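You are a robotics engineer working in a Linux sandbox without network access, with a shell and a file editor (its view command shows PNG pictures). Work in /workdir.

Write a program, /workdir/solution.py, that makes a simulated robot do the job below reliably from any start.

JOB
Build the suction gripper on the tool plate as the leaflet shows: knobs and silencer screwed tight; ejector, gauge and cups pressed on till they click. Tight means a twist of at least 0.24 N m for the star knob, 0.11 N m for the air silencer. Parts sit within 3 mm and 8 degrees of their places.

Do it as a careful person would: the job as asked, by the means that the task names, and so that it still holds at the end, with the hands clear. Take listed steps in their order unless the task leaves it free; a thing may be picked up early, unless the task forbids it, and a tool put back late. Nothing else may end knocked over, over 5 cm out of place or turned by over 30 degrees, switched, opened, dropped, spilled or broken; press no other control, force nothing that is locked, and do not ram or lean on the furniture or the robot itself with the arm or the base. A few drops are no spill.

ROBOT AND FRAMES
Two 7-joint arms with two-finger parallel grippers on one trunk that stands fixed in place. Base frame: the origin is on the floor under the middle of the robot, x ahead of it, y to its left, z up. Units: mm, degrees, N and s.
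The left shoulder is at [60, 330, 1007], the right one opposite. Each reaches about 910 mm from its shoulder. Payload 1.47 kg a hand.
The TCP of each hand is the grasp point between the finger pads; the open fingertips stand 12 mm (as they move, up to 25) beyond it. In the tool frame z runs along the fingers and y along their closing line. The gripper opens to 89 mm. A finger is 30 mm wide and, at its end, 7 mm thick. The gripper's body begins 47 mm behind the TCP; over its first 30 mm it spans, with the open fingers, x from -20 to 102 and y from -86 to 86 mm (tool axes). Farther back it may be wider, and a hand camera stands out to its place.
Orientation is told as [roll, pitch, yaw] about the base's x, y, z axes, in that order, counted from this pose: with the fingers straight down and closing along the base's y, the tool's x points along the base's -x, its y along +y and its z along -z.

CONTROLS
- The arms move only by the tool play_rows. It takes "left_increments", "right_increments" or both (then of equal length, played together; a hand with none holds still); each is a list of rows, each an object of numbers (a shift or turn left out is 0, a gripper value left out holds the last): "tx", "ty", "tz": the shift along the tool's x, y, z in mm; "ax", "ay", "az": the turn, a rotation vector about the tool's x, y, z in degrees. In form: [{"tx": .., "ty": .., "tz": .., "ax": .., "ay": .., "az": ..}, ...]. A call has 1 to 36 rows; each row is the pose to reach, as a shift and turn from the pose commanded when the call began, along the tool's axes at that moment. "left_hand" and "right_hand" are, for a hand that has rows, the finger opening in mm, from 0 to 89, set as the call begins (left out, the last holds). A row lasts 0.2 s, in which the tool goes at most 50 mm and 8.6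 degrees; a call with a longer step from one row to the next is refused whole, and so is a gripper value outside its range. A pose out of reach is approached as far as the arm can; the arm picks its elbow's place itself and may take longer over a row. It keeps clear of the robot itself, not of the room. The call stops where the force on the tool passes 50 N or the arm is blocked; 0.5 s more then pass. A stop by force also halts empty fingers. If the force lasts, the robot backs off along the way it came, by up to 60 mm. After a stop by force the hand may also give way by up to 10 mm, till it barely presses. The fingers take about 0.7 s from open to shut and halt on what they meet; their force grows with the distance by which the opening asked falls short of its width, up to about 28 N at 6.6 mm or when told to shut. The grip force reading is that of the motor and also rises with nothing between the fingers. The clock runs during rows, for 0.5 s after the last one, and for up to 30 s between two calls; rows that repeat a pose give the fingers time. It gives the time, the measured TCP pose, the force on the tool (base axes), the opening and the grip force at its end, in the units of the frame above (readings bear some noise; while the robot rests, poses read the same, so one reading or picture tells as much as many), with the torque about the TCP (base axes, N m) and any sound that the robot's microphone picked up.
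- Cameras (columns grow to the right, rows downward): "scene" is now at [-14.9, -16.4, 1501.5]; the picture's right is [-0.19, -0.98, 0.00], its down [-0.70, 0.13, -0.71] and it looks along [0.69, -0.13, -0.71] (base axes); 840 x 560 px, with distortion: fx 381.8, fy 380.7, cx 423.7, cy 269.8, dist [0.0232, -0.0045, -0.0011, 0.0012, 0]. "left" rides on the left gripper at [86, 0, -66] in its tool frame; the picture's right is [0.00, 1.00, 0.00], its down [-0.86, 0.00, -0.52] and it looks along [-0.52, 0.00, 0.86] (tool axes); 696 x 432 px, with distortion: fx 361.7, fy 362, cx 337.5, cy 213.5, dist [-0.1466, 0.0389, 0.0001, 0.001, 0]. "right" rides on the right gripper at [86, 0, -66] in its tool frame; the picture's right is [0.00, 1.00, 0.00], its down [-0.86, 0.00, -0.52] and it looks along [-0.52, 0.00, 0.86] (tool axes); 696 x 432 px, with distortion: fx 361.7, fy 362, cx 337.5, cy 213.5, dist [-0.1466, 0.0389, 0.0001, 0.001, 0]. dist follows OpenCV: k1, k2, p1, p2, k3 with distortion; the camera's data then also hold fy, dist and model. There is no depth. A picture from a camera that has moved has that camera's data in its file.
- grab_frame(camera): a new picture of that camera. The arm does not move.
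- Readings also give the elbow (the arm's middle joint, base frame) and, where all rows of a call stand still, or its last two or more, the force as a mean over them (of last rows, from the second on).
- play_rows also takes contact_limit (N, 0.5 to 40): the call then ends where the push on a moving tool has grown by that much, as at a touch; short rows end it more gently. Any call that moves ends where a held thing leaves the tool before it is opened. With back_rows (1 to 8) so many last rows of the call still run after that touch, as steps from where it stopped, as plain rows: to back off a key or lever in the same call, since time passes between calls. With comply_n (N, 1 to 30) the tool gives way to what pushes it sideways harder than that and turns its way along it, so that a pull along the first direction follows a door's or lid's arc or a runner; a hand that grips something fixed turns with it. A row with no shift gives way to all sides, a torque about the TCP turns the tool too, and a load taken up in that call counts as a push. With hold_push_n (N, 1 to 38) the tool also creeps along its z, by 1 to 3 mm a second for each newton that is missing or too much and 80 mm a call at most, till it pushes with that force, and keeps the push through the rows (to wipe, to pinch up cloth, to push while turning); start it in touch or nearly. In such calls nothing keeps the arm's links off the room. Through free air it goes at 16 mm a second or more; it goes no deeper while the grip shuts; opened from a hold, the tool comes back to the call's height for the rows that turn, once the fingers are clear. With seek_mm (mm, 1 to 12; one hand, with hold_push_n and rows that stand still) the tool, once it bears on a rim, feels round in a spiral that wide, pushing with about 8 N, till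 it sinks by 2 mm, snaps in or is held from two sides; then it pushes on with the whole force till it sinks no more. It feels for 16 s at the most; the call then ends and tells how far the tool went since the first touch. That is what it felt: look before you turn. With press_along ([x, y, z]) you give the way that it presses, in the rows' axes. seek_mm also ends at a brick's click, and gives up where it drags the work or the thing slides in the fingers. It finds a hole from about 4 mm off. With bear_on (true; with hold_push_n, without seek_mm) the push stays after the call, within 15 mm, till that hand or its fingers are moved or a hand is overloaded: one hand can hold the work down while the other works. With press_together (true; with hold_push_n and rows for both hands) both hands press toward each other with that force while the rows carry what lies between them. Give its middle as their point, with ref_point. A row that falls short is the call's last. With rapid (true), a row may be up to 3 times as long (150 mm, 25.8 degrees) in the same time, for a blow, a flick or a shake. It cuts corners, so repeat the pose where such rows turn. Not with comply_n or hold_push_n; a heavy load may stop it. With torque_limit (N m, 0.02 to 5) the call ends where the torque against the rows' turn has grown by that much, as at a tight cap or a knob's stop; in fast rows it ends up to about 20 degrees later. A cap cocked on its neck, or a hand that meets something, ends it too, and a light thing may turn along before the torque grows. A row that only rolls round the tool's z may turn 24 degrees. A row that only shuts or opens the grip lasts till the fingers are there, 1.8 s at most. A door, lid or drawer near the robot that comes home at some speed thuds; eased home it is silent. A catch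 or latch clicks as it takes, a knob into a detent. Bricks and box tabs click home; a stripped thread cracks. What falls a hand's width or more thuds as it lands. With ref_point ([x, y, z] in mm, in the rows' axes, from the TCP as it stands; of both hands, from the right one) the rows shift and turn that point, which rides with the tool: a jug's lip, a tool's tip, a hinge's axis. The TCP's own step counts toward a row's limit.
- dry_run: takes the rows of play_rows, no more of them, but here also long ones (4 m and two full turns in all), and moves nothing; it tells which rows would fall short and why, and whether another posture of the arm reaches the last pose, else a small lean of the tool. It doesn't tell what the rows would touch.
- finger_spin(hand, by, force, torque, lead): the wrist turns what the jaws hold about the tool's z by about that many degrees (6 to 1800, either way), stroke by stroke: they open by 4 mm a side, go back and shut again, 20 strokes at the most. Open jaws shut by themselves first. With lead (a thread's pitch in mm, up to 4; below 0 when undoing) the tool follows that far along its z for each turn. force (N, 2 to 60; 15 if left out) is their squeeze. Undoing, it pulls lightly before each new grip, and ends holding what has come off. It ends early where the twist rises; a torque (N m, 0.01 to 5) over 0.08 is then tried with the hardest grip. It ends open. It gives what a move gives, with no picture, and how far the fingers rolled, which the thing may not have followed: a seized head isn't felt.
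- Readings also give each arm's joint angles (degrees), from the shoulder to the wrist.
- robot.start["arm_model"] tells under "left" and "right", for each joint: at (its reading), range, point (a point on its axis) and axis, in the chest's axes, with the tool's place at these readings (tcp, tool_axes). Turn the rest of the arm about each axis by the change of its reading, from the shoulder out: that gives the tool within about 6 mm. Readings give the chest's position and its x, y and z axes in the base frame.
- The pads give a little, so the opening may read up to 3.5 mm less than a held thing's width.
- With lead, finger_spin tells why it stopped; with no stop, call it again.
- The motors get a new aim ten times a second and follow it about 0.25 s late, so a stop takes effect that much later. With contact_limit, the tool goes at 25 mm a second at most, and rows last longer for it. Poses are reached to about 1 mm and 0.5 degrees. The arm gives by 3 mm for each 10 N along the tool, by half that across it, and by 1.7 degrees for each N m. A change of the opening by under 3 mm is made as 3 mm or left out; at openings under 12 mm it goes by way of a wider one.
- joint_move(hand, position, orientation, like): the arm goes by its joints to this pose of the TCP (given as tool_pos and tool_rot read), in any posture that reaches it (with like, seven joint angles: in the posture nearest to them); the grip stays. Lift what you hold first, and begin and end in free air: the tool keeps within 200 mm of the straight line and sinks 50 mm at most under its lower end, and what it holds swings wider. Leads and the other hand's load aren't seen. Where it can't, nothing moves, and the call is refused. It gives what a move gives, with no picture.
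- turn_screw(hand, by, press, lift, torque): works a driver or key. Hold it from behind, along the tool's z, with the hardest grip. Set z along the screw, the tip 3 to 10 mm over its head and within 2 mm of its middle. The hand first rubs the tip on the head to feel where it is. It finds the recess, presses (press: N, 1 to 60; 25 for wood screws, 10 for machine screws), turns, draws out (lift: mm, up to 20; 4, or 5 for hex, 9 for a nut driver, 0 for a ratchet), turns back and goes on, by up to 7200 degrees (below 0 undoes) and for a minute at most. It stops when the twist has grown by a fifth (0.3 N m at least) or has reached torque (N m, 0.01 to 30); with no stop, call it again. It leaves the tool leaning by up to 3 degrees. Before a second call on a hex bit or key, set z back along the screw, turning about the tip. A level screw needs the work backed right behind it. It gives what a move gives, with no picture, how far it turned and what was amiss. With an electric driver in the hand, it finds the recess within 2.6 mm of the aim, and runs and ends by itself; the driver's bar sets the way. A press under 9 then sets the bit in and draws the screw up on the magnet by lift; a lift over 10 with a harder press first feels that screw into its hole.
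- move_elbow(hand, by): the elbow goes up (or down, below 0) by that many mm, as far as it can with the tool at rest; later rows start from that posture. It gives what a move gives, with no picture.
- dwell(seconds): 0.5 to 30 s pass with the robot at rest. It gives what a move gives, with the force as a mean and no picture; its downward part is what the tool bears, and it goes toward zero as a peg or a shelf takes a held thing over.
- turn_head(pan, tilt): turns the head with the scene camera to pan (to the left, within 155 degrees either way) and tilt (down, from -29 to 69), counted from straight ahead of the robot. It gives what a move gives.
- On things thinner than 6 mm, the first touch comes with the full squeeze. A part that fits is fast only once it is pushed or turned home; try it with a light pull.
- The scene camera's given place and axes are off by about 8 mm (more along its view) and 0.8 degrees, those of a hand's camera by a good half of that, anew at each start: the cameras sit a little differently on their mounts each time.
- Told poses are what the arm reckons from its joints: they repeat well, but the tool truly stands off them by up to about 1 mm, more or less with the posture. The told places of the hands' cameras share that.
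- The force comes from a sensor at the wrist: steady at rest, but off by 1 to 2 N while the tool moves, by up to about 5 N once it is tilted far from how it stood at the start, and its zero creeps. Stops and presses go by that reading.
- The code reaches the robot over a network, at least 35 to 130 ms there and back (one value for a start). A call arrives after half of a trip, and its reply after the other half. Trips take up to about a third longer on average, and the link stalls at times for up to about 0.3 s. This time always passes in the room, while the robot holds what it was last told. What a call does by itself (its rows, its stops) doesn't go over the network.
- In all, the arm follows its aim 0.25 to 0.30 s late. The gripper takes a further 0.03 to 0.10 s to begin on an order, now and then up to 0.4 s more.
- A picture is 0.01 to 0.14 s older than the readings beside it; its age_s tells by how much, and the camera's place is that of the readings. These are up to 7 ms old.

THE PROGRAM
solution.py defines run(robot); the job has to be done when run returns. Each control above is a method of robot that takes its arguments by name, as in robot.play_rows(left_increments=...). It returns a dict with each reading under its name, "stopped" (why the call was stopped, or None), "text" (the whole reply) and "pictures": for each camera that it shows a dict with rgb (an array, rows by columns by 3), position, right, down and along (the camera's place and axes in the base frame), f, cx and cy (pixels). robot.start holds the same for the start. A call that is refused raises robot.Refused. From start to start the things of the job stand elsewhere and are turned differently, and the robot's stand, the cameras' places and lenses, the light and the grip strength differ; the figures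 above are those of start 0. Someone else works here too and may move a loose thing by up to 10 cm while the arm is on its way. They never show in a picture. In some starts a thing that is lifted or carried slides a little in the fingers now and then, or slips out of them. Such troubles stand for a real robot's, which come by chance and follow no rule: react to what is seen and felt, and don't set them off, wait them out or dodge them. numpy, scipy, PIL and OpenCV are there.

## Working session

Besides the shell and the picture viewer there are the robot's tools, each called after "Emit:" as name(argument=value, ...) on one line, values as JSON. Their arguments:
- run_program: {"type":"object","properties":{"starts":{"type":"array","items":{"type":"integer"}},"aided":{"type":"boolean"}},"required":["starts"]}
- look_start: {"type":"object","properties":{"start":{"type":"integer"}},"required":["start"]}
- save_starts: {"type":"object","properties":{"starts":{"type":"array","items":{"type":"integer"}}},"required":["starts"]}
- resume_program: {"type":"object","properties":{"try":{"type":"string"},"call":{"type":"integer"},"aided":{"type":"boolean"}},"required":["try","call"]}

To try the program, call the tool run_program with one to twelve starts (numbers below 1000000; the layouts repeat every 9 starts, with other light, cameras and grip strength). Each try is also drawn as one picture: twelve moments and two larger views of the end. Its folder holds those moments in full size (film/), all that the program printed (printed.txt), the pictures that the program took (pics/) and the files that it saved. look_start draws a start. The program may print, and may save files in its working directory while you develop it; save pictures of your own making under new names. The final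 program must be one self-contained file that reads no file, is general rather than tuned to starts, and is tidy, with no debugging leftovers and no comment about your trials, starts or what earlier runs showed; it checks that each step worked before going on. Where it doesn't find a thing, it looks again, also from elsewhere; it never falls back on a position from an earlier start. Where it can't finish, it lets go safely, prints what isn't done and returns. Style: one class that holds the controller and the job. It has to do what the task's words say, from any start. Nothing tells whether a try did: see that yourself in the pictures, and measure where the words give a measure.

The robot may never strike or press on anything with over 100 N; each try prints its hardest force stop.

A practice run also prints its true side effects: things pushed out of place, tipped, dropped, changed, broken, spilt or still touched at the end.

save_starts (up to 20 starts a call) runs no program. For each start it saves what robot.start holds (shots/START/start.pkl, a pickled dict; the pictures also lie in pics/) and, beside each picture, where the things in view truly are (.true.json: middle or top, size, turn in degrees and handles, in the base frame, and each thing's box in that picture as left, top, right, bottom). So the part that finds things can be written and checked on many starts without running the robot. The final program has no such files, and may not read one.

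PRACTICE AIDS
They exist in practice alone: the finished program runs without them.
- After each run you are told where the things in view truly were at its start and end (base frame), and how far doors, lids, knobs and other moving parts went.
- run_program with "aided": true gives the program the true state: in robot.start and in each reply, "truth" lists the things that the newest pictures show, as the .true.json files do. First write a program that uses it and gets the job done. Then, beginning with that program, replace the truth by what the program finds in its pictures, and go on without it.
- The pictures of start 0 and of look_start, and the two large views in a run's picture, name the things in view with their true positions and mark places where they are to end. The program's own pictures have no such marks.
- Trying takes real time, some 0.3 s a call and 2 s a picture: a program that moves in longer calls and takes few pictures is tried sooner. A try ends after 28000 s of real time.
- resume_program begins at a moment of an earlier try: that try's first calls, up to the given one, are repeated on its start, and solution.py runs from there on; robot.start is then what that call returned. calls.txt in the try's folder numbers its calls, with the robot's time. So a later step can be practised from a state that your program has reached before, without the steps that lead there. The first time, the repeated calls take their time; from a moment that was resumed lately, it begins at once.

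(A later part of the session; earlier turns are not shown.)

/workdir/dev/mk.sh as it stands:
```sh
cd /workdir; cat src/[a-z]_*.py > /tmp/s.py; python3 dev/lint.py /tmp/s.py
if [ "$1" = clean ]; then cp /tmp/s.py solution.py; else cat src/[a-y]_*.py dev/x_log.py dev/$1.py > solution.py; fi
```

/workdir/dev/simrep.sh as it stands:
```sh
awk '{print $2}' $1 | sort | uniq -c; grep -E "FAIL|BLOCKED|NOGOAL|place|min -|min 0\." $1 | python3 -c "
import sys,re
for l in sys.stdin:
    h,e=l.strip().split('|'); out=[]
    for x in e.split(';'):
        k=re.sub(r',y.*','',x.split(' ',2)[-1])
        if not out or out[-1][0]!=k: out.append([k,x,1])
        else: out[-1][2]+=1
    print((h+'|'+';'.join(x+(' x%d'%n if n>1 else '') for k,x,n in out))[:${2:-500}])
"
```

Emit:
resume_program(try="056_start166", call=696)

```text
start 166: the program ran to its end; ended at 1773 s after 311 calls; force stops 0; side effects: none; picture: runs/061_start166/film.png
truly, at the start (base frame, mm): cup arm middle [732.0, 144.0, 778.0], turned -4.0 degrees; guide bush middle [625.0, -95.0, 748.0], turned 120.0 degrees; coil spring middle [621.0, -211.0, 753.0], turned 121.0 degrees; guide bush middle [593.0, -146.0, 748.0], turned 100.0 degrees; coil spring middle [555.0, -143.0, 753.0], turned 67.0 degrees; cup arm middle [828.0, 246.0, 778.0], turned 5.0 degrees; guide bush middle [512.0, -328.0, 748.0], turned 95.0 degrees; coil spring middle [648.0, -319.0, 753.0], turned 74.0 degrees; guide bush middle [597.0, -286.0, 748.0], turned 106.0 degrees; coil spring middle [599.0, -353.0, 753.0], turned 64.0 degrees; star knob middle [594.0, 269.0, 751.0], turned 121.0 degrees; suction cup middle [698.0, -154.0, 760.0], turned 94.0 degrees; suction cup middle [697.0, -255.0, 760.0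], turned 80.0 degrees; star knob middle [521.0, 332.0, 751.0], turned 87.0 degrees; suction cup middle [786.0, -200.0, 760.0], turned 91.0 degrees; suction cup middle [740.0, -359.0, 760.0], turned 77.0 degrees
truly, at the end (base frame, mm): cup arm middle [780.0, -20.0, 823.0], turned -90.0 degrees; guide bush middle [780.0, -117.0, 814.0], turned 100.0 degrees; coil spring middle [780.0, 77.0, 835.0], turned 149.0 degrees; guide bush middle [640.0, -117.0, 814.0], turned -81.0 degrees; coil spring middle [640.0, 77.0, 835.0], turned 172.0 degrees; cup arm middle [640.0, -20.0, 823.0], turned -90.0 degrees; guide bush middle [781.0, 77.0, 814.0], turned 125.0 degrees; coil spring middle [640.0, -117.0, 835.0], turned 96.0 degrees; guide bush middle [640.0, 77.0, 814.0], turned 166.0 degrees; coil spring middle [780.0, -117.0, 835.0], turned 75.0 degrees; star knob middle [780.0, -20.0, 812.0], turned 104.0 degrees; suction cup middle [538.0, -230.0, 760.0], turned 74.0 degrees; suction cup middle [697.0, -255.0, 760.0], turned 80.0 degrees; star knob middle [640.0, -20.0, 812.0], turned 46.0 degrees; suction cup middle [786.0, -200.0, 760.0], turned 91.0 degrees; suction cup middle [740.0, -359.0, 760.0], turned 77.0 degrees
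Stopped: stop. Not put on: 4 x cup
```

```bash
cd /workdir && cut -c1-220 runs/061_start166/log.txt | grep -v "route\|load #\|measure\|== cp\|of 10.0" | sed -n '14,200p'; sh dev/simrep.sh /tmp/reg.txt 300; cat /tmp/reg.err
```

```text
 722  1365   pick bush (538.0 -451.1 740.2 y0 t0) right hd -10 tilt 40 room 55.8  #8
 742  1399      lower [ 0.5 -0.1  0.2] F [-1.9 -0.8  4.4] gap 18.5
 744  1402 cannot lay spring
 747  1408   TIP spring (554.9 -143.3 740.2 y0 t0) right hd -60 tilt -25 room 5.7  #12
 757  1419    grasp True gap 16.8
 759  1425      felt after 3.0 of 20.0 F [ 0.3  0.5 -0.3]
 766  1435   notice #14 0.2s +spring[ 561 -140]t90 missing {}
 769  1440   TIP spring (647.6 -318.9 740.2 y0 t0) right hd 90 tilt -25 room 4.4  #15
 779  1452    grasp True gap 16.4
 781  1458      felt after 5.5 of 20.0 F [-0.7 -0.1  0.9]
 788  1467   notice #17 0.3s +spring[ 646 -323]t90 missing {}
 788  1467 cannot lay spring
 788  1467 LAID [('spring', '(598.0 -352.9 740.2 y0 t0)'), ('spring', '(626.6 -216.2 740.2 y0 t0)'), ('spring', '(554.3 -126.9 748.2 y30 t90)'), ('spring', '(645.9 -335.9 748.2 y1 t90)')]
 788  1467 STEP 11 spring [70. 97. 37.]
 791  1471   SHIFT spring (567.0 -150.6 748.2 y30 t90) right hd 30 tilt 30 room 9.8  #18
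 801  1483    grasp True gap 26.0
 801  1483    set down (544.2 -461.4 748.2 y30 t90)
 805  1491      felt after 21.9 of 32.0 F [-0.2  0.   0.6]
 812  1500   notice #20 0.2s +spring[ 538 -451]t90 missing {}
 814  1504    MISPREDICTED [  1  19  20 133  47 -16 -43] [-98 -42 111 125 106  24 -74]
 815  1504   pick spring (626.7 -216.3 740.2 y0 t0) right hd 10 tilt 40 room 12.5  #21
 835  1541      lower [ 0.1  0.3 -0.2] F [-0.5 -0.2  3.1] gap 16.8
 837  1543 STEP 12 spring [ 70. -97.  37.]
 840  1549   pick spring (598.7 -352.6 740.2 y0 t0) right hd 0 tilt 40 room 21.0  #25
 860  1577      lower [ 0.7 -0.3 -0.2] F [-1.9  0.3  4.4] gap 16.8
 862  1580 STEP 13 spring [-70.  97.  37.]
 865  1585   SHIFT spring (544.9 -461.8 748.2 y30 t90) right hd 30 tilt 30 room 91.7  #29
 875  1600    grasp True gap 26.0
 875  1600    set down (549.0 -456.7 748.2 y60 t90)
 879  1607      felt after 22.2 of 32.0 F [-0.1  0.2  1.1]
 886  1618   notice #31 0.2s +spring[ 539 -451]t90 missing {}
 889  1624   TIP spring (549.8 -457.6 748.2 y-121 t90) right hd -31 tilt 65 room 92.5  #32
 897  1638    grasp True gap 16.4
 899  1644      felt after 3.9 of 20.0 F [-0.5  0.3  1.2]
 906  1652   notice #34 0.1s +spring[ 539 -452] missing {}
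 909  1655   pick spring (539.1 -451.5 740.2 y0 t0) right hd -10 tilt 40 room 93.4  #35
 925  1685      lower [ 0.   0.2 -0.3] F [-0.7 -0.3  4.1] gap 16.8
 927  1687 STEP 14 spring [-70. -97.  37.]
 930  1696   TIP spring (646.6 -336.8 748.2 y1 t90) right hd 91 tilt 65 room 4.3  #39
 940  1710    grasp True gap 16.4
 942  1716      felt after 1.4 of 20.0 F [0.  0.7 1. ]
 949  1730   notice #41 0.2s +spring[ 646 -326] missing {}
 952  1734   pick spring (646.4 -325.4 740.2 y0 t0) right hd 0 tilt 40 room 14.1  #42
 972  1765      lower [ 0.3 -0.2 -0.1] F [0.1 0.5 4.4] gap 16.4
Stopped: stop. Not put on: 4 x cup
 978  1773 END real 404
      2 FAIL
    136 ok
50 FAIL step 14 no spring was found that could be picked up min -5.6 19s | 14 MOVED spring(796,-107) t0; 14 shift cup(686,-275,y0) hd-10 room 9.8 ->(540,-270); 14 shift cup(704,-205,y0) hd20 room 11.8 ->(540,-410); 14 shift cup(772,-223,y0) hd10 room 23.6 ->(540,-150); 14 shift spring(796,-107,y-6) 
115 FAIL step 10 no bush was found that could be picked up min -5.5 18s | 10 MOVED bush(703,-106) t90; 10 shift cup(640,-239,y0) hd30 room 10.0 ->(540,-410); 10 shift cup(756,-287,y0) hd0 room 19.3 ->(660,-450); 10 shift cup(680,-308,y0) hd0 room 18.8 ->(540,-250); 10 shift spring(754,-213,y0) hd0 r
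```

```bash
cd /tmp/old && rm -f /tmp/o.txt; OMP_NUM_THREADS=1 python3 - <<'E'
import sys; sys.argv=['x','0','0','/tmp/o.txt']
import t83
from multiprocessing import Pool
with Pool(2) as P: P.map(t83.one,[50,115],1)
E
cut -c1-900 /tmp/o.txt; echo; grep -E "^(50|115) " /tmp/reg.txt | cut -c1-1000; wc -l /tmp/reg.txt
```

```text
115 FAIL step 10 no bush was found that could be picked up min -3.7 13s | 10 MOVED bush(703,-106) t90; 10 shift cup(640,-239,y0) hd30 room 10.0 ->(540,-410); 10 shift cup(756,-287,y0) hd0 room 19.3 ->(660,-450); 10 shift cup(680,-308,y0) hd0 room 18.8 ->(740,-350); 10 shift spring(754,-213,y0) hd0 room 10.3 ->(540,-250); 10 shift bush(697,-111,y129) hd89 room -2.7 BLOCKED; 10 shift bush(697,-111,y129) hd89 room -2.2 BLOCKED; 10 shift bush(697,-111,y129) hd-71 room -3.7 BLOCKED; 10 shift bush(697,-111,y129) hd-91 room -2.5 BLOCKED; 10 shift bush(697,-111,y129) hd89 room -2.7 BLOCKED; 10 shift bush(697,-111,y129) hd89 room -2.2 BLOCKED; 10 shift bush(697,-111,y129) hd-71 room -3.7 BLOCKED; 10 shift bush(697,-111,y129) hd-91 room -2.5 BLOCKED; 10 shift bush(697,-111,y129) hd89 room -2.7 BLOCKED
50 FAIL step 14 no spring was found that could be picked up min -3.1 16s | 14 MOVED spring(796,-107) t0; 14 shift cup(686,-275,y0) hd-10 room 9.8 ->(540,-270); 14 shift cup(704,-205,y0) hd20 room 11.8 ->(540,-410); 14 shift cup(772,-223,y0) hd10 room 23.6 ->(540,-150); 14 shift spring(796,-107,y-6) hd40 room -2.1 BLOCKED; 14 shift spring(796,-107,y-6) hd60 room -3.1 BLOCKED; 14 shift spring(796,-107,y-6) hd40 room -2.1 BLOCKED; 14 shift spring(796,-107,y-6) hd80 room -2.3 BLOCKED; 14 shift spring(796,-107,y-6) hd60 room -3.1 BLOCKED; 14 shift spring(796,-107,y-6) hd40 room -2.1 BLOCKED; 14 shift spring(796,-107,y-6) hd80 room -2.3 BLOCKED; 14 shift spring(796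,-107,y-6) hd60 room -3.1 BLOCKED; 14 shift spring(796,-107,y-6) hd40 room -2.1 BLOCKED; 14 shift spring(796,-107,y-6) hd80 room -2.3 BLOCKED

50 FAIL step 14 no spring was found that could be picked up min -5.6 19s | 14 MOVED spring(796,-107) t0; 14 shift cup(686,-275,y0) hd-10 room 9.8 ->(540,-270); 14 shift cup(704,-205,y0) hd20 room 11.8 ->(540,-410); 14 shift cup(772,-223,y0) hd10 room 23.6 ->(540,-150); 14 shift spring(796,-107,y-6) hd50 room -5.6 BLOCKED; 14 shift spring(796,-107,y-6) hd80 room -3.9 BLOCKED; 14 shift spring(796,-107,y-6) hd50 room -5.6 BLOCKED; 14 shift spring(796,-107,y-6) hd80 room -3.9 BLOCKED; 14 shift spring(796,-107,y-6) hd50 room -5.6 BLOCKED; 14 shift spring(796,-107,y-6) hd80 room -3.9 BLOCKED; 14 shift spring(796,-107,y-6) hd50 room -5.6 BLOCKED; 14 shift spring(796,-107,y-6) hd80 room -3.9 BLOCKED; 14 shift spring(796,-107,y-6) hd50 room -5.6 BLOCKED; 14 shift spring(796,-107,y-6) hd80 room -3.9 BLOCKED
115 FAIL step 10 no bush was found that could be picked up min -5.5 18s | 10 MOVED bush(703,-106) t90; 10 shift cup(640,-239,y0) hd30 room 10.0 ->(540,-410); 10 shift cup(756,-287,y0) hd0 room 19.3 ->(660,-450); 10 shift cup(680,-308,y0) hd0 room 18.8 ->(540,-250); 10 shift spring(754,-213,y0) hd0 room 10.3 ->(740,-370); 10 shift bush(697,-111,y129) hd89 room -2.7 BLOCKED; 10 shift bush(697,-111,y129) hd89 room -2.7 BLOCKED; 10 shift bush(697,-111,y129) hd89 room -2.7 BLOCKED; 10 shift bush(697,-111,y129) hd89 room -2.7 BLOCKED; 10 shift bush(697,-111,y129) hd-101 room -5.5 BLOCKED
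140 /tmp/reg.txt
```

```bash
cd /workdir && pkill -f t83.py; cp -r src src_v10 && sh dev/mk.sh clean && awk 'length>120' solution.py | wc -l && diff /tmp/clean_056.py solution.py | grep '^>' | cut -c1-130
```

```text
unused globals ['PIN_TOP', '_', 'lobe', 'skeleton']
0
>     body = [((-20, -gap / 2 - 42, -77), (102, gap / 2 + 42, -47)), ((-54, -60, -260), (105, 60, -77))]
>     def holds(self, hand, name, poses, rotation, stem, width, others):
>         """Tool poses within reach that have a stem between the pads and keep the hand off the ground in all poses
>         of the part, as (cost, tool): the deepest one, and the deepest that has no other points at the fingertips."""
>         free = (depth > 0.9) & (np.min(lowest, axis=0) > 1.5) & (self.stretch(hand, (origins, rotation)) < FULL_REACH)
>         others = (others - middle) @ rotation
>         others = others[(np.abs(np.abs(others[:, 1]) - width / 2 - 6) < 8) & (np.abs(others).max(axis=1) < 45)]
>         crowded = ((np.abs(others[:, 0] + spots[:, :1]) < 18) & (others[:, 2] + spots[:, 2:] < tip + 3)).any(axis=1)
>         merit = depth - 0.01 * np.linalg.norm(spots - (tip - 12) * UP, axis=1)
>         deepest, clear = np.argmax(free * merit), np.argmax((free & ~crowded) * merit)
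>         if free[deepest]:
>             yield max(2.5 - depth[deepest], 0), (origins[deepest], rotation)
>             if crowded[deepest] and free[clear] and not crowded[clear]:
>                 yield 8 - depth[clear], (origins[clear], rotation)
>     def tippings(self, hand, name, pose, others):
>             angles = {"bush": (70, -70), "spring": (90, -90)}    # either end will do, and a bush settles by itself
>             for angle in angles.get(name, (needed,) if abs(needed) < 135 else (90, -90)):
>                     rotation = lean(heading, mean - angle / 2)
>                     for cost, tool in self.holds(hand, name, poses, rotation, stem, width, others):
>                         yield cost + abs(mean - 25) / 5, tool, width, poses
>     def liftings(self, hand, name, pose, others):
>                     for cost, tool in self.holds(hand, name, [square], lean(heading + skew, tilt), stem, width, others):
>                         yield cost + abs(tilt - liked) / 15 + abs(skew) / 4, tool, opening, [square]
>     def draggings(self, hand, name, pose, others):
>             holds = self.holds(hand, name, [pose], lean(heading, tilt), stem, width, others)
>             for (cost, tool), aside in product(holds, (45, 0, 90)):
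>                 if placed(inverse(self.plate), poses[-1][0])[0] > SPOTS[:, 0].min():
>                     yield cost + abs(aside - 45) / 15, tool, width, poses
>                        + [1.5 * self.clearance(tools[0], width - 3, points)]    # the pads might catch a neighbour too
>         hand, points = self.hand_for(middle), self.obstacles(things, middle)
>         options = self.takings(hand, name, pose, place) if standing(pose) else self.tippings(hand, name, pose, points)
>         plan = self.roomiest(hand, name, options, points)
>         hand, points = self.hand_for(middle), self.obstacles(things, middle)
>         return self.roomiest(hand, thing.name, ways(hand, thing.name, thing.pose, points), points)
>         for rank, spot in enumerate(sorted(spots, key=openness, reverse=True)):
>             if rank >= 16 and best.pose:
>                 break
>         begun, wound_up = False, False
>                 if wound_up:
>                     self.unwind()
>                 wound_up = isinstance(trouble, OutOfReach) and not wound_up
```

Emit:
run_program(starts=[167,168,169,170,171,172,173,174,175,176,177,178])

```text
start 167: the program ran to its end; ended at 1590 s after 937 calls; force stops 0; side effects: none; picture: runs/062_start167/film.png
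truly, at the start (base frame, mm): cup arm middle [674.0, 141.0, 778.0], turned 17.0 degrees; guide bush middle [585.0, -191.0, 748.0], turned 103.0 degrees; coil spring middle [563.0, -114.0, 753.0], turned 82.0 degrees; guide bush middle [573.0, -273.0, 748.0], turned 56.0 degrees; coil spring middle [743.0, -263.0, 753.0], turned 54.0 degrees; cup arm middle [681.0, 245.0, 778.0], turned -4.0 degrees; guide bush middle [530.0, -284.0, 748.0], turned 58.0 degrees; coil spring middle [629.0, -267.0, 753.0], turned 100.0 degrees; guide bush middle [571.0, -378.0, 748.0], turned 96.0 degrees; coil spring middle [631.0, -429.0, 753.0], turned 93.0 degrees; star knob middle [544.0, 335.0, 751.0], turned 95.0 degrees; suction cup middle [712.0, -161.0, 760.0], turned 108.0 degrees; suction cup middle [690.0, -347.0, 760.0], turned 93.0 degrees; star knob middle [576.0, 396.0, 751.0], turned 74.0 degrees; suction cup middle [817.0, -121.0, 760.0], turned 107.0 degrees; suction cup middle [765.0, -359.0, 760.0], turned 61.0 degrees
truly, at the end (base frame, mm): cup arm middle [780.0, -20.0, 823.0], turned -90.0 degrees; guide bush middle [641.0, -116.0, 814.0], turned 114.0 degrees; coil spring middle [781.0, -116.0, 835.0], turned 82.0 degrees; guide bush middle [780.0, 77.0, 814.0], turned 76.0 degrees; coil spring middle [641.0, -117.0, 835.0], turned 64.0 degrees; cup arm middle [640.0, -19.0, 823.0], turned -90.0 degrees; guide bush middle [781.0, -117.0, 814.0], turned 67.0 degrees; coil spring middle [640.0, 78.0, 835.0], turned 110.0 degrees; guide bush middle [640.0, 78.0, 814.0], turned 146.0 degrees; coil spring middle [780.0, 78.0, 835.0], turned 124.0 degrees; star knob middle [780.0, -20.0, 812.0], turned 88.0 degrees; suction cup middle [640.0, -116.0,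 868.0], turned 69.0 degrees; suction cup middle [779.0, 77.0, 868.0], turned 122.0 degrees; star knob middle [640.0, -20.0, 812.0], turned 45.0 degrees; suction cup middle [781.0, -117.0, 868.0], turned 97.0 degrees; suction cup middle [640.0, 78.0, 868.0], turned 100.0 degrees
The suction gripper is built.

start 168: the program ran to its end; ended at 1593 s after 936 calls; force stops 0; side effects: none; picture: runs/062_start168/film.png
truly, at the start (base frame, mm): cup arm middle [638.0, 132.0, 778.0], turned -10.0 degrees; guide bush middle [599.0, -76.0, 748.0], turned 63.0 degrees; coil spring middle [531.0, -65.0, 753.0], turned 50.0 degrees; guide bush middle [653.0, -142.0, 748.0], turned 79.0 degrees; coil spring middle [549.0, -166.0, 753.0], turned 88.0 degrees; cup arm middle [731.0, 219.0, 778.0], turned 1.0 degrees; guide bush middle [584.0, -204.0, 748.0], turned 116.0 degrees; coil spring middle [702.0, -203.0, 753.0], turned 84.0 degrees; guide bush middle [539.0, -372.0, 748.0], turned 72.0 degrees; coil spring middle [555.0, -278.0, 753.0], turned 118.0 degrees; star knob middle [533.0, 296.0, 751.0], turned 118.0 degrees; suction cup middle [715.0, -147.0, 760.0], turned 103.0 degrees; suction cup middle [701.0, -258.0, 760.0], turned 90.0 degrees; star knob middle [716.0, 285.0, 751.0], turned 77.0 degrees; suction cup middle [804.0, -239.0, 760.0], turned 107.0 degrees; suction cup middle [743.0, -343.0, 760.0], turned 70.0 degrees
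truly, at the end (base frame, mm): cup arm middle [780.0, -20.0, 823.0], turned -90.0 degrees; guide bush middle [640.0, 77.0, 814.0], turned 104.0 degrees; coil spring middle [780.0, 78.0, 835.0], turned 50.0 degrees; guide bush middle [640.0, -117.0, 814.0], turned 8.0 degrees; coil spring middle [780.0, -116.0, 835.0], turned 88.0 degrees; cup arm middle [640.0, -20.0, 823.0], turned -90.0 degrees; guide bush middle [780.0, -116.0, 814.0], turned 105.0 degrees; coil spring middle [640.0, -116.0, 835.0], turned 114.0 degrees; guide bush middle [779.0, 78.0, 814.0], turned 107.0 degrees; coil spring middle [641.0, 77.0, 835.0], turned 137.0 degrees; star knob middle [640.0, -20.0, 812.0], turned 98.0 degrees; suction cup middle [780.0, 77.0, 868.0], turned 123.0 degrees; suction cup middle [640.0, 77.0, 868.0], turned 119.0 degrees; star knob middle [780.0, -20.0, 812.0], turned 52.0 degrees; suction cup middle [780.0, -117.0, 868.0], turned 118.0 degrees; suction cup middle [640.0, -117.0, 868.0], turned 90.0 degrees
The suction gripper is built.

start 169: the program ran to its end; ended at 1590 s after 953 calls; force stops 0; side effects: none; picture: runs/062_start169/film.png
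truly, at the start (base frame, mm): cup arm middle [719.0, 122.0, 778.0], turned 18.0 degrees; guide bush middle [638.0, -168.0, 748.0], turned 74.0 degrees; coil spring middle [725.0, -136.0, 753.0], turned 92.0 degrees; guide bush middle [570.0, -157.0, 748.0], turned 74.0 degrees; coil spring middle [602.0, -255.0, 753.0], turned 76.0 degrees; cup arm middle [696.0, 241.0, 778.0], turned 2.0 degrees; guide bush middle [525.0, -281.0, 748.0], turned 100.0 degrees; coil spring middle [575.0, -205.0, 753.0], turned 118.0 degrees; guide bush middle [561.0, -352.0, 748.0], turned 80.0 degrees; coil spring middle [568.0, -310.0, 753.0], turned 59.0 degrees; star knob middle [598.0, 329.0, 751.0], turned 74.0 degrees; suction cup middle [705.0, -203.0, 760.0], turned 91.0 degrees; suction cup middle [687.0, -273.0, 760.0], turned 80.0 degrees; star knob middle [584.0, 390.0, 751.0], turned 106.0 degrees; suction cup middle [773.0, -221.0, 760.0], turned 92.0 degrees; suction cup middle [701.0, -368.0, 760.0], turned 116.0 degrees
truly, at the end (base frame, mm): cup arm middle [780.0, -20.0, 823.0], turned -90.0 degrees; guide bush middle [640.0, -117.0, 814.0], turned 54.0 degrees; coil spring middle [641.0, -116.0, 835.0], turned 42.0 degrees; guide bush middle [780.0, 77.0, 814.0], turned 83.0 degrees; coil spring middle [780.0, 78.0, 835.0], turned 96.0 degrees; cup arm middle [640.0, -20.0, 823.0], turned -90.0 degrees; guide bush middle [780.0, -117.0, 814.0], turned 110.0 degrees; coil spring middle [639.0, 77.0, 835.0], turned 128.0 degrees; guide bush middle [640.0, 77.0, 814.0], turned 110.0 degrees; coil spring middle [779.0, -117.0, 835.0], turned 78.0 degrees; star knob middle [640.0, -20.0, 812.0], turned 73.0 degrees; suction cup middle [640.0, -117.0, 868.0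], turned 91.0 degrees; suction cup middle [640.0, 77.0, 868.0], turned 120.0 degrees; star knob middle [780.0, -20.0, 812.0], turned 78.0 degrees; suction cup middle [780.0, 77.0, 868.0], turned 111.0 degrees; suction cup middle [780.0, -117.0, 868.0], turned 136.0 degrees
The suction gripper is built.

start 170: the program ran to its end; ended at 1858 s after 1097 calls; force stops 0; side effects: none; picture: runs/062_start170/film.png
truly, at the start (base frame, mm): cup arm middle [686.0, 136.0, 778.0], turned 16.0 degrees; guide bush middle [543.0, -136.0, 748.0], turned 80.0 degrees; coil spring middle [643.0, -145.0, 753.0], turned 80.0 degrees; guide bush middle [558.0, -273.0, 748.0], turned 108.0 degrees; coil spring middle [522.0, -223.0, 753.0], turned 57.0 degrees; cup arm middle [701.0, 243.0, 778.0], turned 2.0 degrees; guide bush middle [520.0, -269.0, 748.0], turned 82.0 degrees; coil spring middle [648.0, -326.0, 753.0], turned 86.0 degrees; guide bush middle [686.0, -364.0, 748.0], turned 101.0 degrees; coil spring middle [564.0, -337.0, 753.0], turned 75.0 degrees; star knob middle [525.0, 259.0, 751.0], turned 69.0 degrees; suction cup middle [744.0, -144.0, 760.0], turned 82.0 degrees; suction cup middle [584.0, -196.0, 760.0], turned 78.0 degrees; star knob middle [580.0, 396.0, 751.0], turned 84.0 degrees; suction cup middle [690.0, -251.0, 760.0], turned 108.0 degrees; suction cup middle [785.0, -309.0, 760.0], turned 56.0 degrees
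truly, at the end (base frame, mm): cup arm middle [780.0, -19.0, 823.0], turned -90.0 degrees; guide bush middle [781.0, 78.0, 814.0], turned 89.0 degrees; coil spring middle [640.0, -117.0, 835.0], turned 46.0 degrees; guide bush middle [779.0, -116.0, 814.0], turned 121.0 degrees; coil spring middle [639.0, 77.0, 835.0], turned 74.0 degrees; cup arm middle [640.0, -20.0, 823.0], turned -90.0 degrees; guide bush middle [640.0, 77.0, 814.0], turned 113.0 degrees; coil spring middle [781.0, 77.0, 835.0], turned 116.0 degrees; guide bush middle [641.0, -117.0, 814.0], turned 141.0 degrees; coil spring middle [780.0, -116.0, 835.0], turned 85.0 degrees; star knob middle [640.0, -20.0, 812.0], turned 22.0 degrees; suction cup middle [641.0, -117.0, 868.0], turned 87.0 degrees; suction cup middle [639.0, 77.0, 868.0], turned 109.0 degrees; star knob middle [780.0, -20.0, 812.0], turned 53.0 degrees; suction cup middle [780.0, -116.0, 868.0], turned 119.0 degrees; suction cup middle [781.0, 78.0, 868.0], turned 86.0 degrees
Trouble: a part slipped out of the fingers.
Trouble: a part slipped out of the fingers.
The suction gripper is built.

start 171: the program ran to its end; ended at 1565 s after 909 calls; force stops 0; side effects: none; picture: runs/062_start171/film.png
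truly, at the start (base frame, mm): cup arm middle [673.0, 124.0, 778.0], turned 30.0 degrees; guide bush middle [611.0, -167.0, 748.0], turned 86.0 degrees; coil spring middle [611.0, -103.0, 753.0], turned 106.0 degrees; guide bush middle [550.0, -178.0, 748.0], turned 103.0 degrees; coil spring middle [530.0, -226.0, 753.0], turned 95.0 degrees; cup arm middle [750.0, 246.0, 778.0], turned -3.0 degrees; guide bush middle [530.0, -300.0, 748.0], turned 67.0 degrees; coil spring middle [656.0, -265.0, 753.0], turned 64.0 degrees; guide bush middle [550.0, -356.0, 748.0], turned 119.0 degrees; coil spring middle [749.0, -297.0, 753.0], turned 80.0 degrees; star knob middle [532.0, 306.0, 751.0], turned 61.0 degrees; suction cup middle [739.0, -249.0, 760.0], turned 88.0 degrees; suction cup middle [587.0, -254.0, 760.0], turned 85.0 degrees; star knob middle [544.0, 389.0, 751.0], turned 120.0 degrees; suction cup middle [700.0, -155.0, 760.0], turned 114.0 degrees; suction cup middle [719.0, -365.0, 760.0], turned 117.0 degrees
truly, at the end (base frame, mm): cup arm middle [780.0, -20.0, 823.0], turned -90.0 degrees; guide bush middle [641.0, -116.0, 814.0], turned 57.0 degrees; coil spring middle [640.0, 77.0, 835.0], turned 116.0 degrees; guide bush middle [640.0, 77.0, 814.0], turned 153.0 degrees; coil spring middle [780.0, 78.0, 835.0], turned 123.0 degrees; cup arm middle [640.0, -20.0, 823.0], turned -90.0 degrees; guide bush middle [780.0, -116.0, 814.0], turned 87.0 degrees; coil spring middle [780.0, -116.0, 835.0], turned 74.0 degrees; guide bush middle [779.0, 78.0, 814.0], turned 149.0 degrees; coil spring middle [641.0, -117.0, 835.0], turned 20.0 degrees; star knob middle [640.0, -20.0, 812.0], turned 21.0 degrees; suction cup middle [639.0, 77.0,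 868.0], turned 118.0 degrees; suction cup middle [779.0, 77.0, 868.0], turned 106.0 degrees; star knob middle [780.0, -20.0, 812.0], turned 84.0 degrees; suction cup middle [640.0, -117.0, 868.0], turned 63.0 degrees; suction cup middle [781.0, -117.0, 868.0], turned 147.0 degrees
The suction gripper is built.

start 172: the program ran to its end; ended at 1592 s after 916 calls; force stops 0; side effects: none; picture: runs/062_start172/film.png
truly, at the start (base frame, mm): cup arm middle [674.0, 128.0, 778.0], turned -29.0 degrees; guide bush middle [638.0, -148.0, 748.0], turned 60.0 degrees; coil spring middle [638.0, -204.0, 753.0], turned 57.0 degrees; guide bush middle [525.0, -155.0, 748.0], turned 55.0 degrees; coil spring middle [629.0, -289.0, 753.0], turned 124.0 degrees; cup arm middle [791.0, 247.0, 778.0], turned -3.0 degrees; guide bush middle [555.0, -217.0, 748.0], turned 66.0 degrees; coil spring middle [582.0, -286.0, 753.0], turned 59.0 degrees; guide bush middle [672.0, -406.0, 748.0], turned 111.0 degrees; coil spring middle [649.0, -334.0, 753.0], turned 53.0 degrees; star knob middle [578.0, 243.0, 751.0], turned 89.0 degrees; suction cup middle [717.0, -162.0, 760.0], turned 63.0 degrees; suction cup middle [735.0, -250.0, 760.0], turned 101.0 degrees; star knob middle [568.0, 319.0, 751.0], turned 109.0 degrees; suction cup middle [800.0, -220.0, 760.0], turned 90.0 degrees; suction cup middle [734.0, -356.0, 760.0], turned 100.0 degrees
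truly, at the end (base frame, mm): cup arm middle [780.0, -20.0, 823.0], turned -90.0 degrees; guide bush middle [641.0, -117.0, 814.0], turned 1.0 degrees; coil spring middle [780.0, 77.0, 835.0], turned 76.0 degrees; guide bush middle [781.0, -117.0, 814.0], turned 55.0 degrees; coil spring middle [781.0, -117.0, 835.0], turned 135.0 degrees; cup arm middle [640.0, -20.0, 823.0], turned -90.0 degrees; guide bush middle [780.0, 77.0, 814.0], turned 86.0 degrees; coil spring middle [641.0, -118.0, 835.0], turned 79.0 degrees; guide bush middle [640.0, 77.0, 814.0], turned 161.0 degrees; coil spring middle [640.0, 77.0, 835.0], turned 82.0 degrees; star knob middle [780.0, -20.0, 812.0], turned 80.0 degrees; suction cup middle [640.0, -117.0, 868.0], turned 23.0 degrees; suction cup middle [640.0, 77.0, 868.0], turned 132.0 degrees; star knob middle [640.0, -20.0, 812.0], turned 62.0 degrees; suction cup middle [780.0, 77.0, 868.0], turned 109.0 degrees; suction cup middle [781.0, -117.0, 868.0], turned 121.0 degrees
The suction gripper is built.

start 173: the program ran to its end; ended at 1534 s after 900 calls; force stops 0; side effects: none; picture: runs/062_start173/film.png
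truly, at the start (base frame, mm): cup arm middle [671.0, 156.0, 778.0], turned 14.0 degrees; guide bush middle [527.0, -222.0, 748.0], turned 58.0 degrees; coil spring middle [693.0, -228.0, 753.0], turned 82.0 degrees; guide bush middle [694.0, -169.0, 748.0], turned 74.0 degrees; coil spring middle [623.0, -261.0, 753.0], turned 111.0 degrees; cup arm middle [666.0, 237.0, 778.0], turned 2.0 degrees; guide bush middle [571.0, -281.0, 748.0], turned 111.0 degrees; coil spring middle [522.0, -304.0, 753.0], turned 69.0 degrees; guide bush middle [578.0, -388.0, 748.0], turned 58.0 degrees; coil spring middle [753.0, -376.0, 753.0], turned 102.0 degrees; star knob middle [626.0, 320.0, 751.0], turned 74.0 degrees; suction cup middle [591.0, -127.0, 760.0], turned 127.0 degrees; suction cup middle [730.0, -290.0, 760.0], turned 100.0 degrees; star knob middle [542.0, 355.0, 751.0], turned 79.0 degrees; suction cup middle [780.0, -210.0, 760.0], turned 112.0 degrees; suction cup middle [824.0, -325.0, 760.0], turned 72.0 degrees
truly, at the end (base frame, mm): cup arm middle [780.0, -19.0, 823.0], turned -90.0 degrees; guide bush middle [781.0, 78.0, 814.0], turned 78.0 degrees; coil spring middle [781.0, 78.0, 835.0], turned 92.0 degrees; guide bush middle [641.0, -116.0, 814.0], turned 35.0 degrees; coil spring middle [780.0, -116.0, 835.0], turned 121.0 degrees; cup arm middle [640.0, -20.0, 823.0], turned -90.0 degrees; guide bush middle [640.0, 77.0, 814.0], turned 142.0 degrees; coil spring middle [640.0, 78.0, 835.0], turned 89.0 degrees; guide bush middle [780.0, -116.0, 814.0], turned 88.0 degrees; coil spring middle [641.0, -116.0, 835.0], turned 123.0 degrees; star knob middle [640.0, -20.0, 812.0], turned 46.0 degrees; suction cup middle [640.0, 77.0, 868.0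], turned 157.0 degrees; suction cup middle [780.0, -116.0, 868.0], turned 120.0 degrees; star knob middle [780.0, -20.0, 812.0], turned 52.0 degrees; suction cup middle [640.0, -117.0, 868.0], turned 73.0 degrees; suction cup middle [780.0, 78.0, 868.0], turned 105.0 degrees
The suction gripper is built.

start 174: the program ran to its end; ended at 1727 s after 981 calls; force stops 0; side effects: none; picture: runs/062_start174/film.png
truly, at the start (base frame, mm): cup arm middle [702.0, 125.0, 778.0], turned 12.0 degrees; guide bush middle [535.0, -188.0, 748.0], turned 98.0 degrees; coil spring middle [676.0, -184.0, 753.0], turned 75.0 degrees; guide bush middle [588.0, -189.0, 748.0], turned 64.0 degrees; coil spring middle [532.0, -236.0, 753.0], turned 113.0 degrees; cup arm middle [736.0, 249.0, 778.0], turned 9.0 degrees; guide bush middle [513.0, -282.0, 748.0], turned 71.0 degrees; coil spring middle [564.0, -301.0, 753.0], turned 117.0 degrees; guide bush middle [678.0, -453.0, 748.0], turned 68.0 degrees; coil spring middle [519.0, -382.0, 753.0], turned 54.0 degrees; star knob middle [544.0, 235.0, 751.0], turned 56.0 degrees; suction cup middle [735.0, -236.0, 760.0], turned 92.0 degrees; suction cup middle [704.0, -334.0, 760.0], turned 87.0 degrees; star knob middle [564.0, 421.0, 751.0], turned 114.0 degrees; suction cup middle [738.0, -155.0, 760.0], turned 64.0 degrees; suction cup middle [787.0, -345.0, 760.0], turned 97.0 degrees
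truly, at the end (base frame, mm): cup arm middle [780.0, -20.0, 823.0], turned -90.0 degrees; guide bush middle [640.0, 77.0, 814.0], turned 128.0 degrees; coil spring middle [640.0, -116.0, 835.0], turned 55.0 degrees; guide bush middle [640.0, -117.0, 814.0], turned 68.0 degrees; coil spring middle [780.0, 78.0, 835.0], turned 124.0 degrees; cup arm middle [640.0, -20.0, 823.0], turned -90.0 degrees; guide bush middle [781.0, -117.0, 814.0], turned 82.0 degrees; coil spring middle [781.0, -116.0, 835.0], turned 138.0 degrees; guide bush middle [779.0, 77.0, 814.0], turned 107.0 degrees; coil spring middle [641.0, 78.0, 835.0], turned 94.0 degrees; star knob middle [640.0, -20.0, 812.0], turned 47.0 degrees; suction cup middle [640.0, -117.0, 868.0], turned 102.0 degrees; suction cup middle [779.0, 77.0, 868.0], turned 117.0 degrees; star knob middle [780.0, -20.0, 812.0], turned 84.0 degrees; suction cup middle [640.0, 77.0, 868.0], turned 119.0 degrees; suction cup middle [781.0, -117.0, 868.0], turned 118.0 degrees
Trouble: a part slipped out of the fingers.
Trouble: the cup has shifted in the fingers.
The suction gripper is built.

start 175: the program ran to its end; ended at 1770 s after 1059 calls; force stops 0; side effects: none; picture: runs/062_start175/film.png
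truly, at the start (base frame, mm): cup arm middle [732.0, 144.0, 778.0], turned -4.0 degrees; guide bush middle [625.0, -95.0, 748.0], turned 120.0 degrees; coil spring middle [621.0, -211.0, 753.0], turned 121.0 degrees; guide bush middle [593.0, -146.0, 748.0], turned 100.0 degrees; coil spring middle [555.0, -143.0, 753.0], turned 67.0 degrees; cup arm middle [828.0, 246.0, 778.0], turned 5.0 degrees; guide bush middle [512.0, -328.0, 748.0], turned 95.0 degrees; coil spring middle [648.0, -318.0, 753.0], turned 74.0 degrees; guide bush middle [597.0, -285.0, 748.0], turned 106.0 degrees; coil spring middle [599.0, -352.0, 753.0], turned 65.0 degrees; star knob middle [594.0, 269.0, 751.0], turned 121.0 degrees; suction cup middle [698.0, -154.0, 760.0], turned 94.0 degrees; suction cup middle [697.0, -255.0, 760.0], turned 80.0 degrees; star knob middle [521.0, 332.0, 751.0], turned 87.0 degrees; suction cup middle [786.0, -200.0, 760.0], turned 91.0 degrees; suction cup middle [740.0, -358.0, 760.0], turned 77.0 degrees
truly, at the end (base frame, mm): cup arm middle [780.0, -19.0, 823.0], turned -90.0 degrees; guide bush middle [781.0, -116.0, 814.0], turned 100.0 degrees; coil spring middle [781.0, -116.0, 835.0], turned 121.0 degrees; guide bush middle [640.0, -117.0, 814.0], turned 121.0 degrees; coil spring middle [641.0, -117.0, 835.0], turned 88.0 degrees; cup arm middle [640.0, -20.0, 823.0], turned -90.0 degrees; guide bush middle [779.0, 78.0, 814.0], turned 125.0 degrees; coil spring middle [779.0, 78.0, 835.0], turned 105.0 degrees; guide bush middle [640.0, 77.0, 814.0], turned 175.0 degrees; coil spring middle [640.0, 78.0, 835.0], turned 95.0 degrees; star knob middle [780.0, -20.0, 812.0], turned 105.0 degrees; suction cup middle [779.0, 78.0,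 868.0], turned 34.0 degrees; suction cup middle [640.0, 77.0, 868.0], turned 111.0 degrees; star knob middle [640.0, -20.0, 812.0], turned 50.0 degrees; suction cup middle [640.0, -117.0, 868.0], turned 52.0 degrees; suction cup middle [781.0, -116.0, 868.0], turned 98.0 degrees
The suction gripper is built.

start 176: the program ran to its end; ended at 1601 s after 940 calls; force stops 0; side effects: none; picture: runs/062_start176/film.png
truly, at the start (base frame, mm): cup arm middle [674.0, 141.0, 778.0], turned 17.0 degrees; guide bush middle [585.0, -191.0, 748.0], turned 103.0 degrees; coil spring middle [563.0, -114.0, 753.0], turned 82.0 degrees; guide bush middle [573.0, -273.0, 748.0], turned 56.0 degrees; coil spring middle [743.0, -263.0, 753.0], turned 54.0 degrees; cup arm middle [681.0, 245.0, 778.0], turned -4.0 degrees; guide bush middle [530.0, -284.0, 748.0], turned 58.0 degrees; coil spring middle [629.0, -267.0, 753.0], turned 100.0 degrees; guide bush middle [571.0, -378.0, 748.0], turned 96.0 degrees; coil spring middle [631.0, -429.0, 753.0], turned 93.0 degrees; star knob middle [544.0, 335.0, 751.0], turned 95.0 degrees; suction cup middle [712.0, -161.0, 760.0], turned 108.0 degrees; suction cup middle [690.0, -347.0, 760.0], turned 93.0 degrees; star knob middle [576.0, 396.0, 751.0], turned 74.0 degrees; suction cup middle [817.0, -121.0, 760.0], turned 107.0 degrees; suction cup middle [765.0, -359.0, 760.0], turned 61.0 degrees
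truly, at the end (base frame, mm): cup arm middle [780.0, -20.0, 823.0], turned -90.0 degrees; guide bush middle [641.0, -116.0, 814.0], turned 113.0 degrees; coil spring middle [780.0, 78.0, 835.0], turned 82.0 degrees; guide bush middle [780.0, 77.0, 814.0], turned 76.0 degrees; coil spring middle [640.0, 78.0, 835.0], turned 65.0 degrees; cup arm middle [640.0, -19.0, 823.0], turned -90.0 degrees; guide bush middle [780.0, -117.0, 814.0], turned 67.0 degrees; coil spring middle [780.0, -116.0, 835.0], turned 110.0 degrees; guide bush middle [639.0, 78.0, 814.0], turned 146.0 degrees; coil spring middle [640.0, -116.0, 835.0], turned 133.0 degrees; star knob middle [780.0, -20.0, 812.0], turned 77.0 degrees; suction cup middle [640.0, -116.0, 868.0], turned 68.0 degrees; suction cup middle [780.0, 77.0, 868.0], turned 123.0 degrees; star knob middle [640.0, -20.0, 812.0], turned 50.0 degrees; suction cup middle [780.0, -117.0, 868.0], turned 97.0 degrees; suction cup middle [639.0, 78.0, 868.0], turned 100.0 degrees
The suction gripper is built.

start 177: the program ran to its end; ended at 1699 s after 951 calls; force stops 0; side effects: none; picture: runs/062_start177/film.png
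truly, at the start (base frame, mm): cup arm middle [638.0, 132.0, 778.0], turned -10.0 degrees; guide bush middle [599.0, -76.0, 748.0], turned 63.0 degrees; coil spring middle [531.0, -65.0, 753.0], turned 50.0 degrees; guide bush middle [653.0, -142.0, 748.0], turned 79.0 degrees; coil spring middle [549.0, -166.0, 753.0], turned 88.0 degrees; cup arm middle [731.0, 219.0, 778.0], turned 1.0 degrees; guide bush middle [584.0, -204.0, 748.0], turned 116.0 degrees; coil spring middle [702.0, -203.0, 753.0], turned 84.0 degrees; guide bush middle [539.0, -372.0, 748.0], turned 72.0 degrees; coil spring middle [555.0, -278.0, 753.0], turned 118.0 degrees; star knob middle [533.0, 296.0, 751.0], turned 118.0 degrees; suction cup middle [715.0, -147.0, 760.0], turned 103.0 degrees; suction cup middle [701.0, -258.0, 760.0], turned 90.0 degrees; star knob middle [716.0, 285.0, 751.0], turned 77.0 degrees; suction cup middle [804.0, -239.0, 760.0], turned 107.0 degrees; suction cup middle [743.0, -343.0, 760.0], turned 70.0 degrees
truly, at the end (base frame, mm): cup arm middle [780.0, -20.0, 823.0], turned -90.0 degrees; guide bush middle [639.0, 77.0, 814.0], turned 107.0 degrees; coil spring middle [779.0, 78.0, 835.0], turned 47.0 degrees; guide bush middle [641.0, -117.0, 814.0], turned 0.0 degrees; coil spring middle [780.0, -116.0, 835.0], turned 79.0 degrees; cup arm middle [640.0, -20.0, 823.0], turned -90.0 degrees; guide bush middle [781.0, -117.0, 814.0], turned 96.0 degrees; coil spring middle [641.0, -117.0, 835.0], turned 114.0 degrees; guide bush middle [779.0, 77.0, 814.0], turned 111.0 degrees; coil spring middle [639.0, 77.0, 835.0], turned 137.0 degrees; star knob middle [640.0, -20.0, 812.0], turned 98.0 degrees; suction cup middle [779.0, 77.0, 868.0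], turned 123.0 degrees; suction cup middle [639.0, 77.0, 868.0], turned 119.0 degrees; star knob middle [780.0, -20.0, 812.0], turned 59.0 degrees; suction cup middle [781.0, -117.0, 868.0], turned 118.0 degrees; suction cup middle [641.0, -117.0, 868.0], turned 90.0 degrees
The suction gripper is built.

start 178: the program ran to its end; ended at 1554 s after 899 calls; force stops 0; side effects: none; picture: runs/062_start178/film.png
truly, at the start (base frame, mm): cup arm middle [719.0, 122.0, 778.0], turned 18.0 degrees; guide bush middle [638.0, -168.0, 748.0], turned 74.0 degrees; coil spring middle [725.0, -136.0, 753.0], turned 92.0 degrees; guide bush middle [570.0, -157.0, 748.0], turned 74.0 degrees; coil spring middle [602.0, -255.0, 753.0], turned 76.0 degrees; cup arm middle [696.0, 241.0, 778.0], turned 2.0 degrees; guide bush middle [525.0, -281.0, 748.0], turned 100.0 degrees; coil spring middle [575.0, -205.0, 753.0], turned 118.0 degrees; guide bush middle [561.0, -352.0, 748.0], turned 80.0 degrees; coil spring middle [568.0, -310.0, 753.0], turned 59.0 degrees; star knob middle [598.0, 329.0, 751.0], turned 74.0 degrees; suction cup middle [705.0, -203.0, 760.0], turned 91.0 degrees; suction cup middle [687.0, -273.0, 760.0], turned 80.0 degrees; star knob middle [584.0, 390.0, 751.0], turned 106.0 degrees; suction cup middle [773.0, -221.0, 760.0], turned 92.0 degrees; suction cup middle [701.0, -368.0, 760.0], turned 116.0 degrees
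truly, at the end (base frame, mm): cup arm middle [780.0, -20.0, 823.0], turned -90.0 degrees; guide bush middle [641.0, -117.0, 814.0], turned 44.0 degrees; coil spring middle [640.0, -117.0, 835.0], turned 42.0 degrees; guide bush middle [781.0, 77.0, 814.0], turned 83.0 degrees; coil spring middle [780.0, 78.0, 835.0], turned 96.0 degrees; cup arm middle [640.0, -20.0, 823.0], turned -90.0 degrees; guide bush middle [780.0, -117.0, 814.0], turned 110.0 degrees; coil spring middle [640.0, 78.0, 835.0], turned 138.0 degrees; guide bush middle [639.0, 77.0, 814.0], turned 111.0 degrees; coil spring middle [780.0, -117.0, 835.0], turned 68.0 degrees; star knob middle [640.0, -20.0, 812.0], turned 47.0 degrees; suction cup middle [641.0, -117.0, 868.0], turned 91.0 degrees; suction cup middle [639.0, 77.0, 868.0], turned 121.0 degrees; star knob middle [780.0, -20.0, 812.0], turned 83.0 degrees; suction cup middle [780.0, 77.0, 868.0], turned 111.0 degrees; suction cup middle [780.0, -117.0, 868.0], turned 137.0 degrees
The suction gripper is built.
```

```bash
cd /workdir && ls runs/062_start170/film && cat > dev/endv.py <<'E'
import sys,cv2,numpy as np,glob,json,os
run=sys.argv[1]; ims=[]
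for d in sorted(glob.glob(f'/workdir/runs/{run}_start*')):
    best=None
    fs=sorted(glob.glob(d+'/pics/*_right.json'),key=lambda f:int(os.path.basename(f).split('_')[0]))
    for f in fs[-16:]:
        j=json.load(open(f)); R=np.array([j['right'],j['down'],j['along']]); P=np.array(j['position'])
        K=np.array([[j['f'],0,j['cx']],[0,j['fy'],j['cy']],[0,0,1]]); 
        def pr(X): return cv2.projectPoints(((np.array(X,float)-P)@R.T).reshape(-1,1,3),np.zeros(3),np.zeros(3),K,np.array(j['dist'],float))[0][:,0]
        c=pr([[710,9,837],[710,-45,851],[710,-65,811]]); m=min(c[:,0].min(),696-c[:,0].max(),c[:,1].min(),300-c[:,1].max())
        if best is None or m>best[0]-15 and m>25 or m>best[0]: best=(m,f,j,R,P,K)
    m,f,j,R,P,K=best
    # rectify on the gauge's face plane, x up, y left
    ys,xs=np.meshgrid(np.linspace(75,-115,380),np.linspace(790,630,320)); X=np.dstack([xs,ys,np.full_like(xs,837)]).reshape(-1,3)
    uv=cv2.projectPoints(((X-P)@R.T).reshape(-1,1,3),np.zeros(3),np.zeros(3),K,np.array(j['dist'],float))[0].reshape(320,380,2).astype(np.float32)
    im=cv2.remap(cv2.imread(f[:-5]+'.png'),uv[...,0],uv[...,1],cv2.INTER_CUBIC)
    cv2.circle(im,(132,160),36,(255,0,255),1); cv2.putText(im,d[-3:]+' '+os.path.basename(f)[:-5],(4,14),0,0.5,(0,0,255),1); ims.append(im)
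while len(ims)%4: ims.append(ims[0]*0)
cv2.imwrite('/workdir/pics/m.png',np.vstack([np.hstack(ims[i:i+4]) for i in range(0,len(ims),4)]))
E
python3 dev/endv.py 062
```

```text
00_0s.png
01_52s.png
02_98s.png
03_176s.png
04_274s.png
05_424s.png
06_616s.png
07_760s.png
08_941s.png
09_1224s.png
10_1508s.png
11_1858s.png
```

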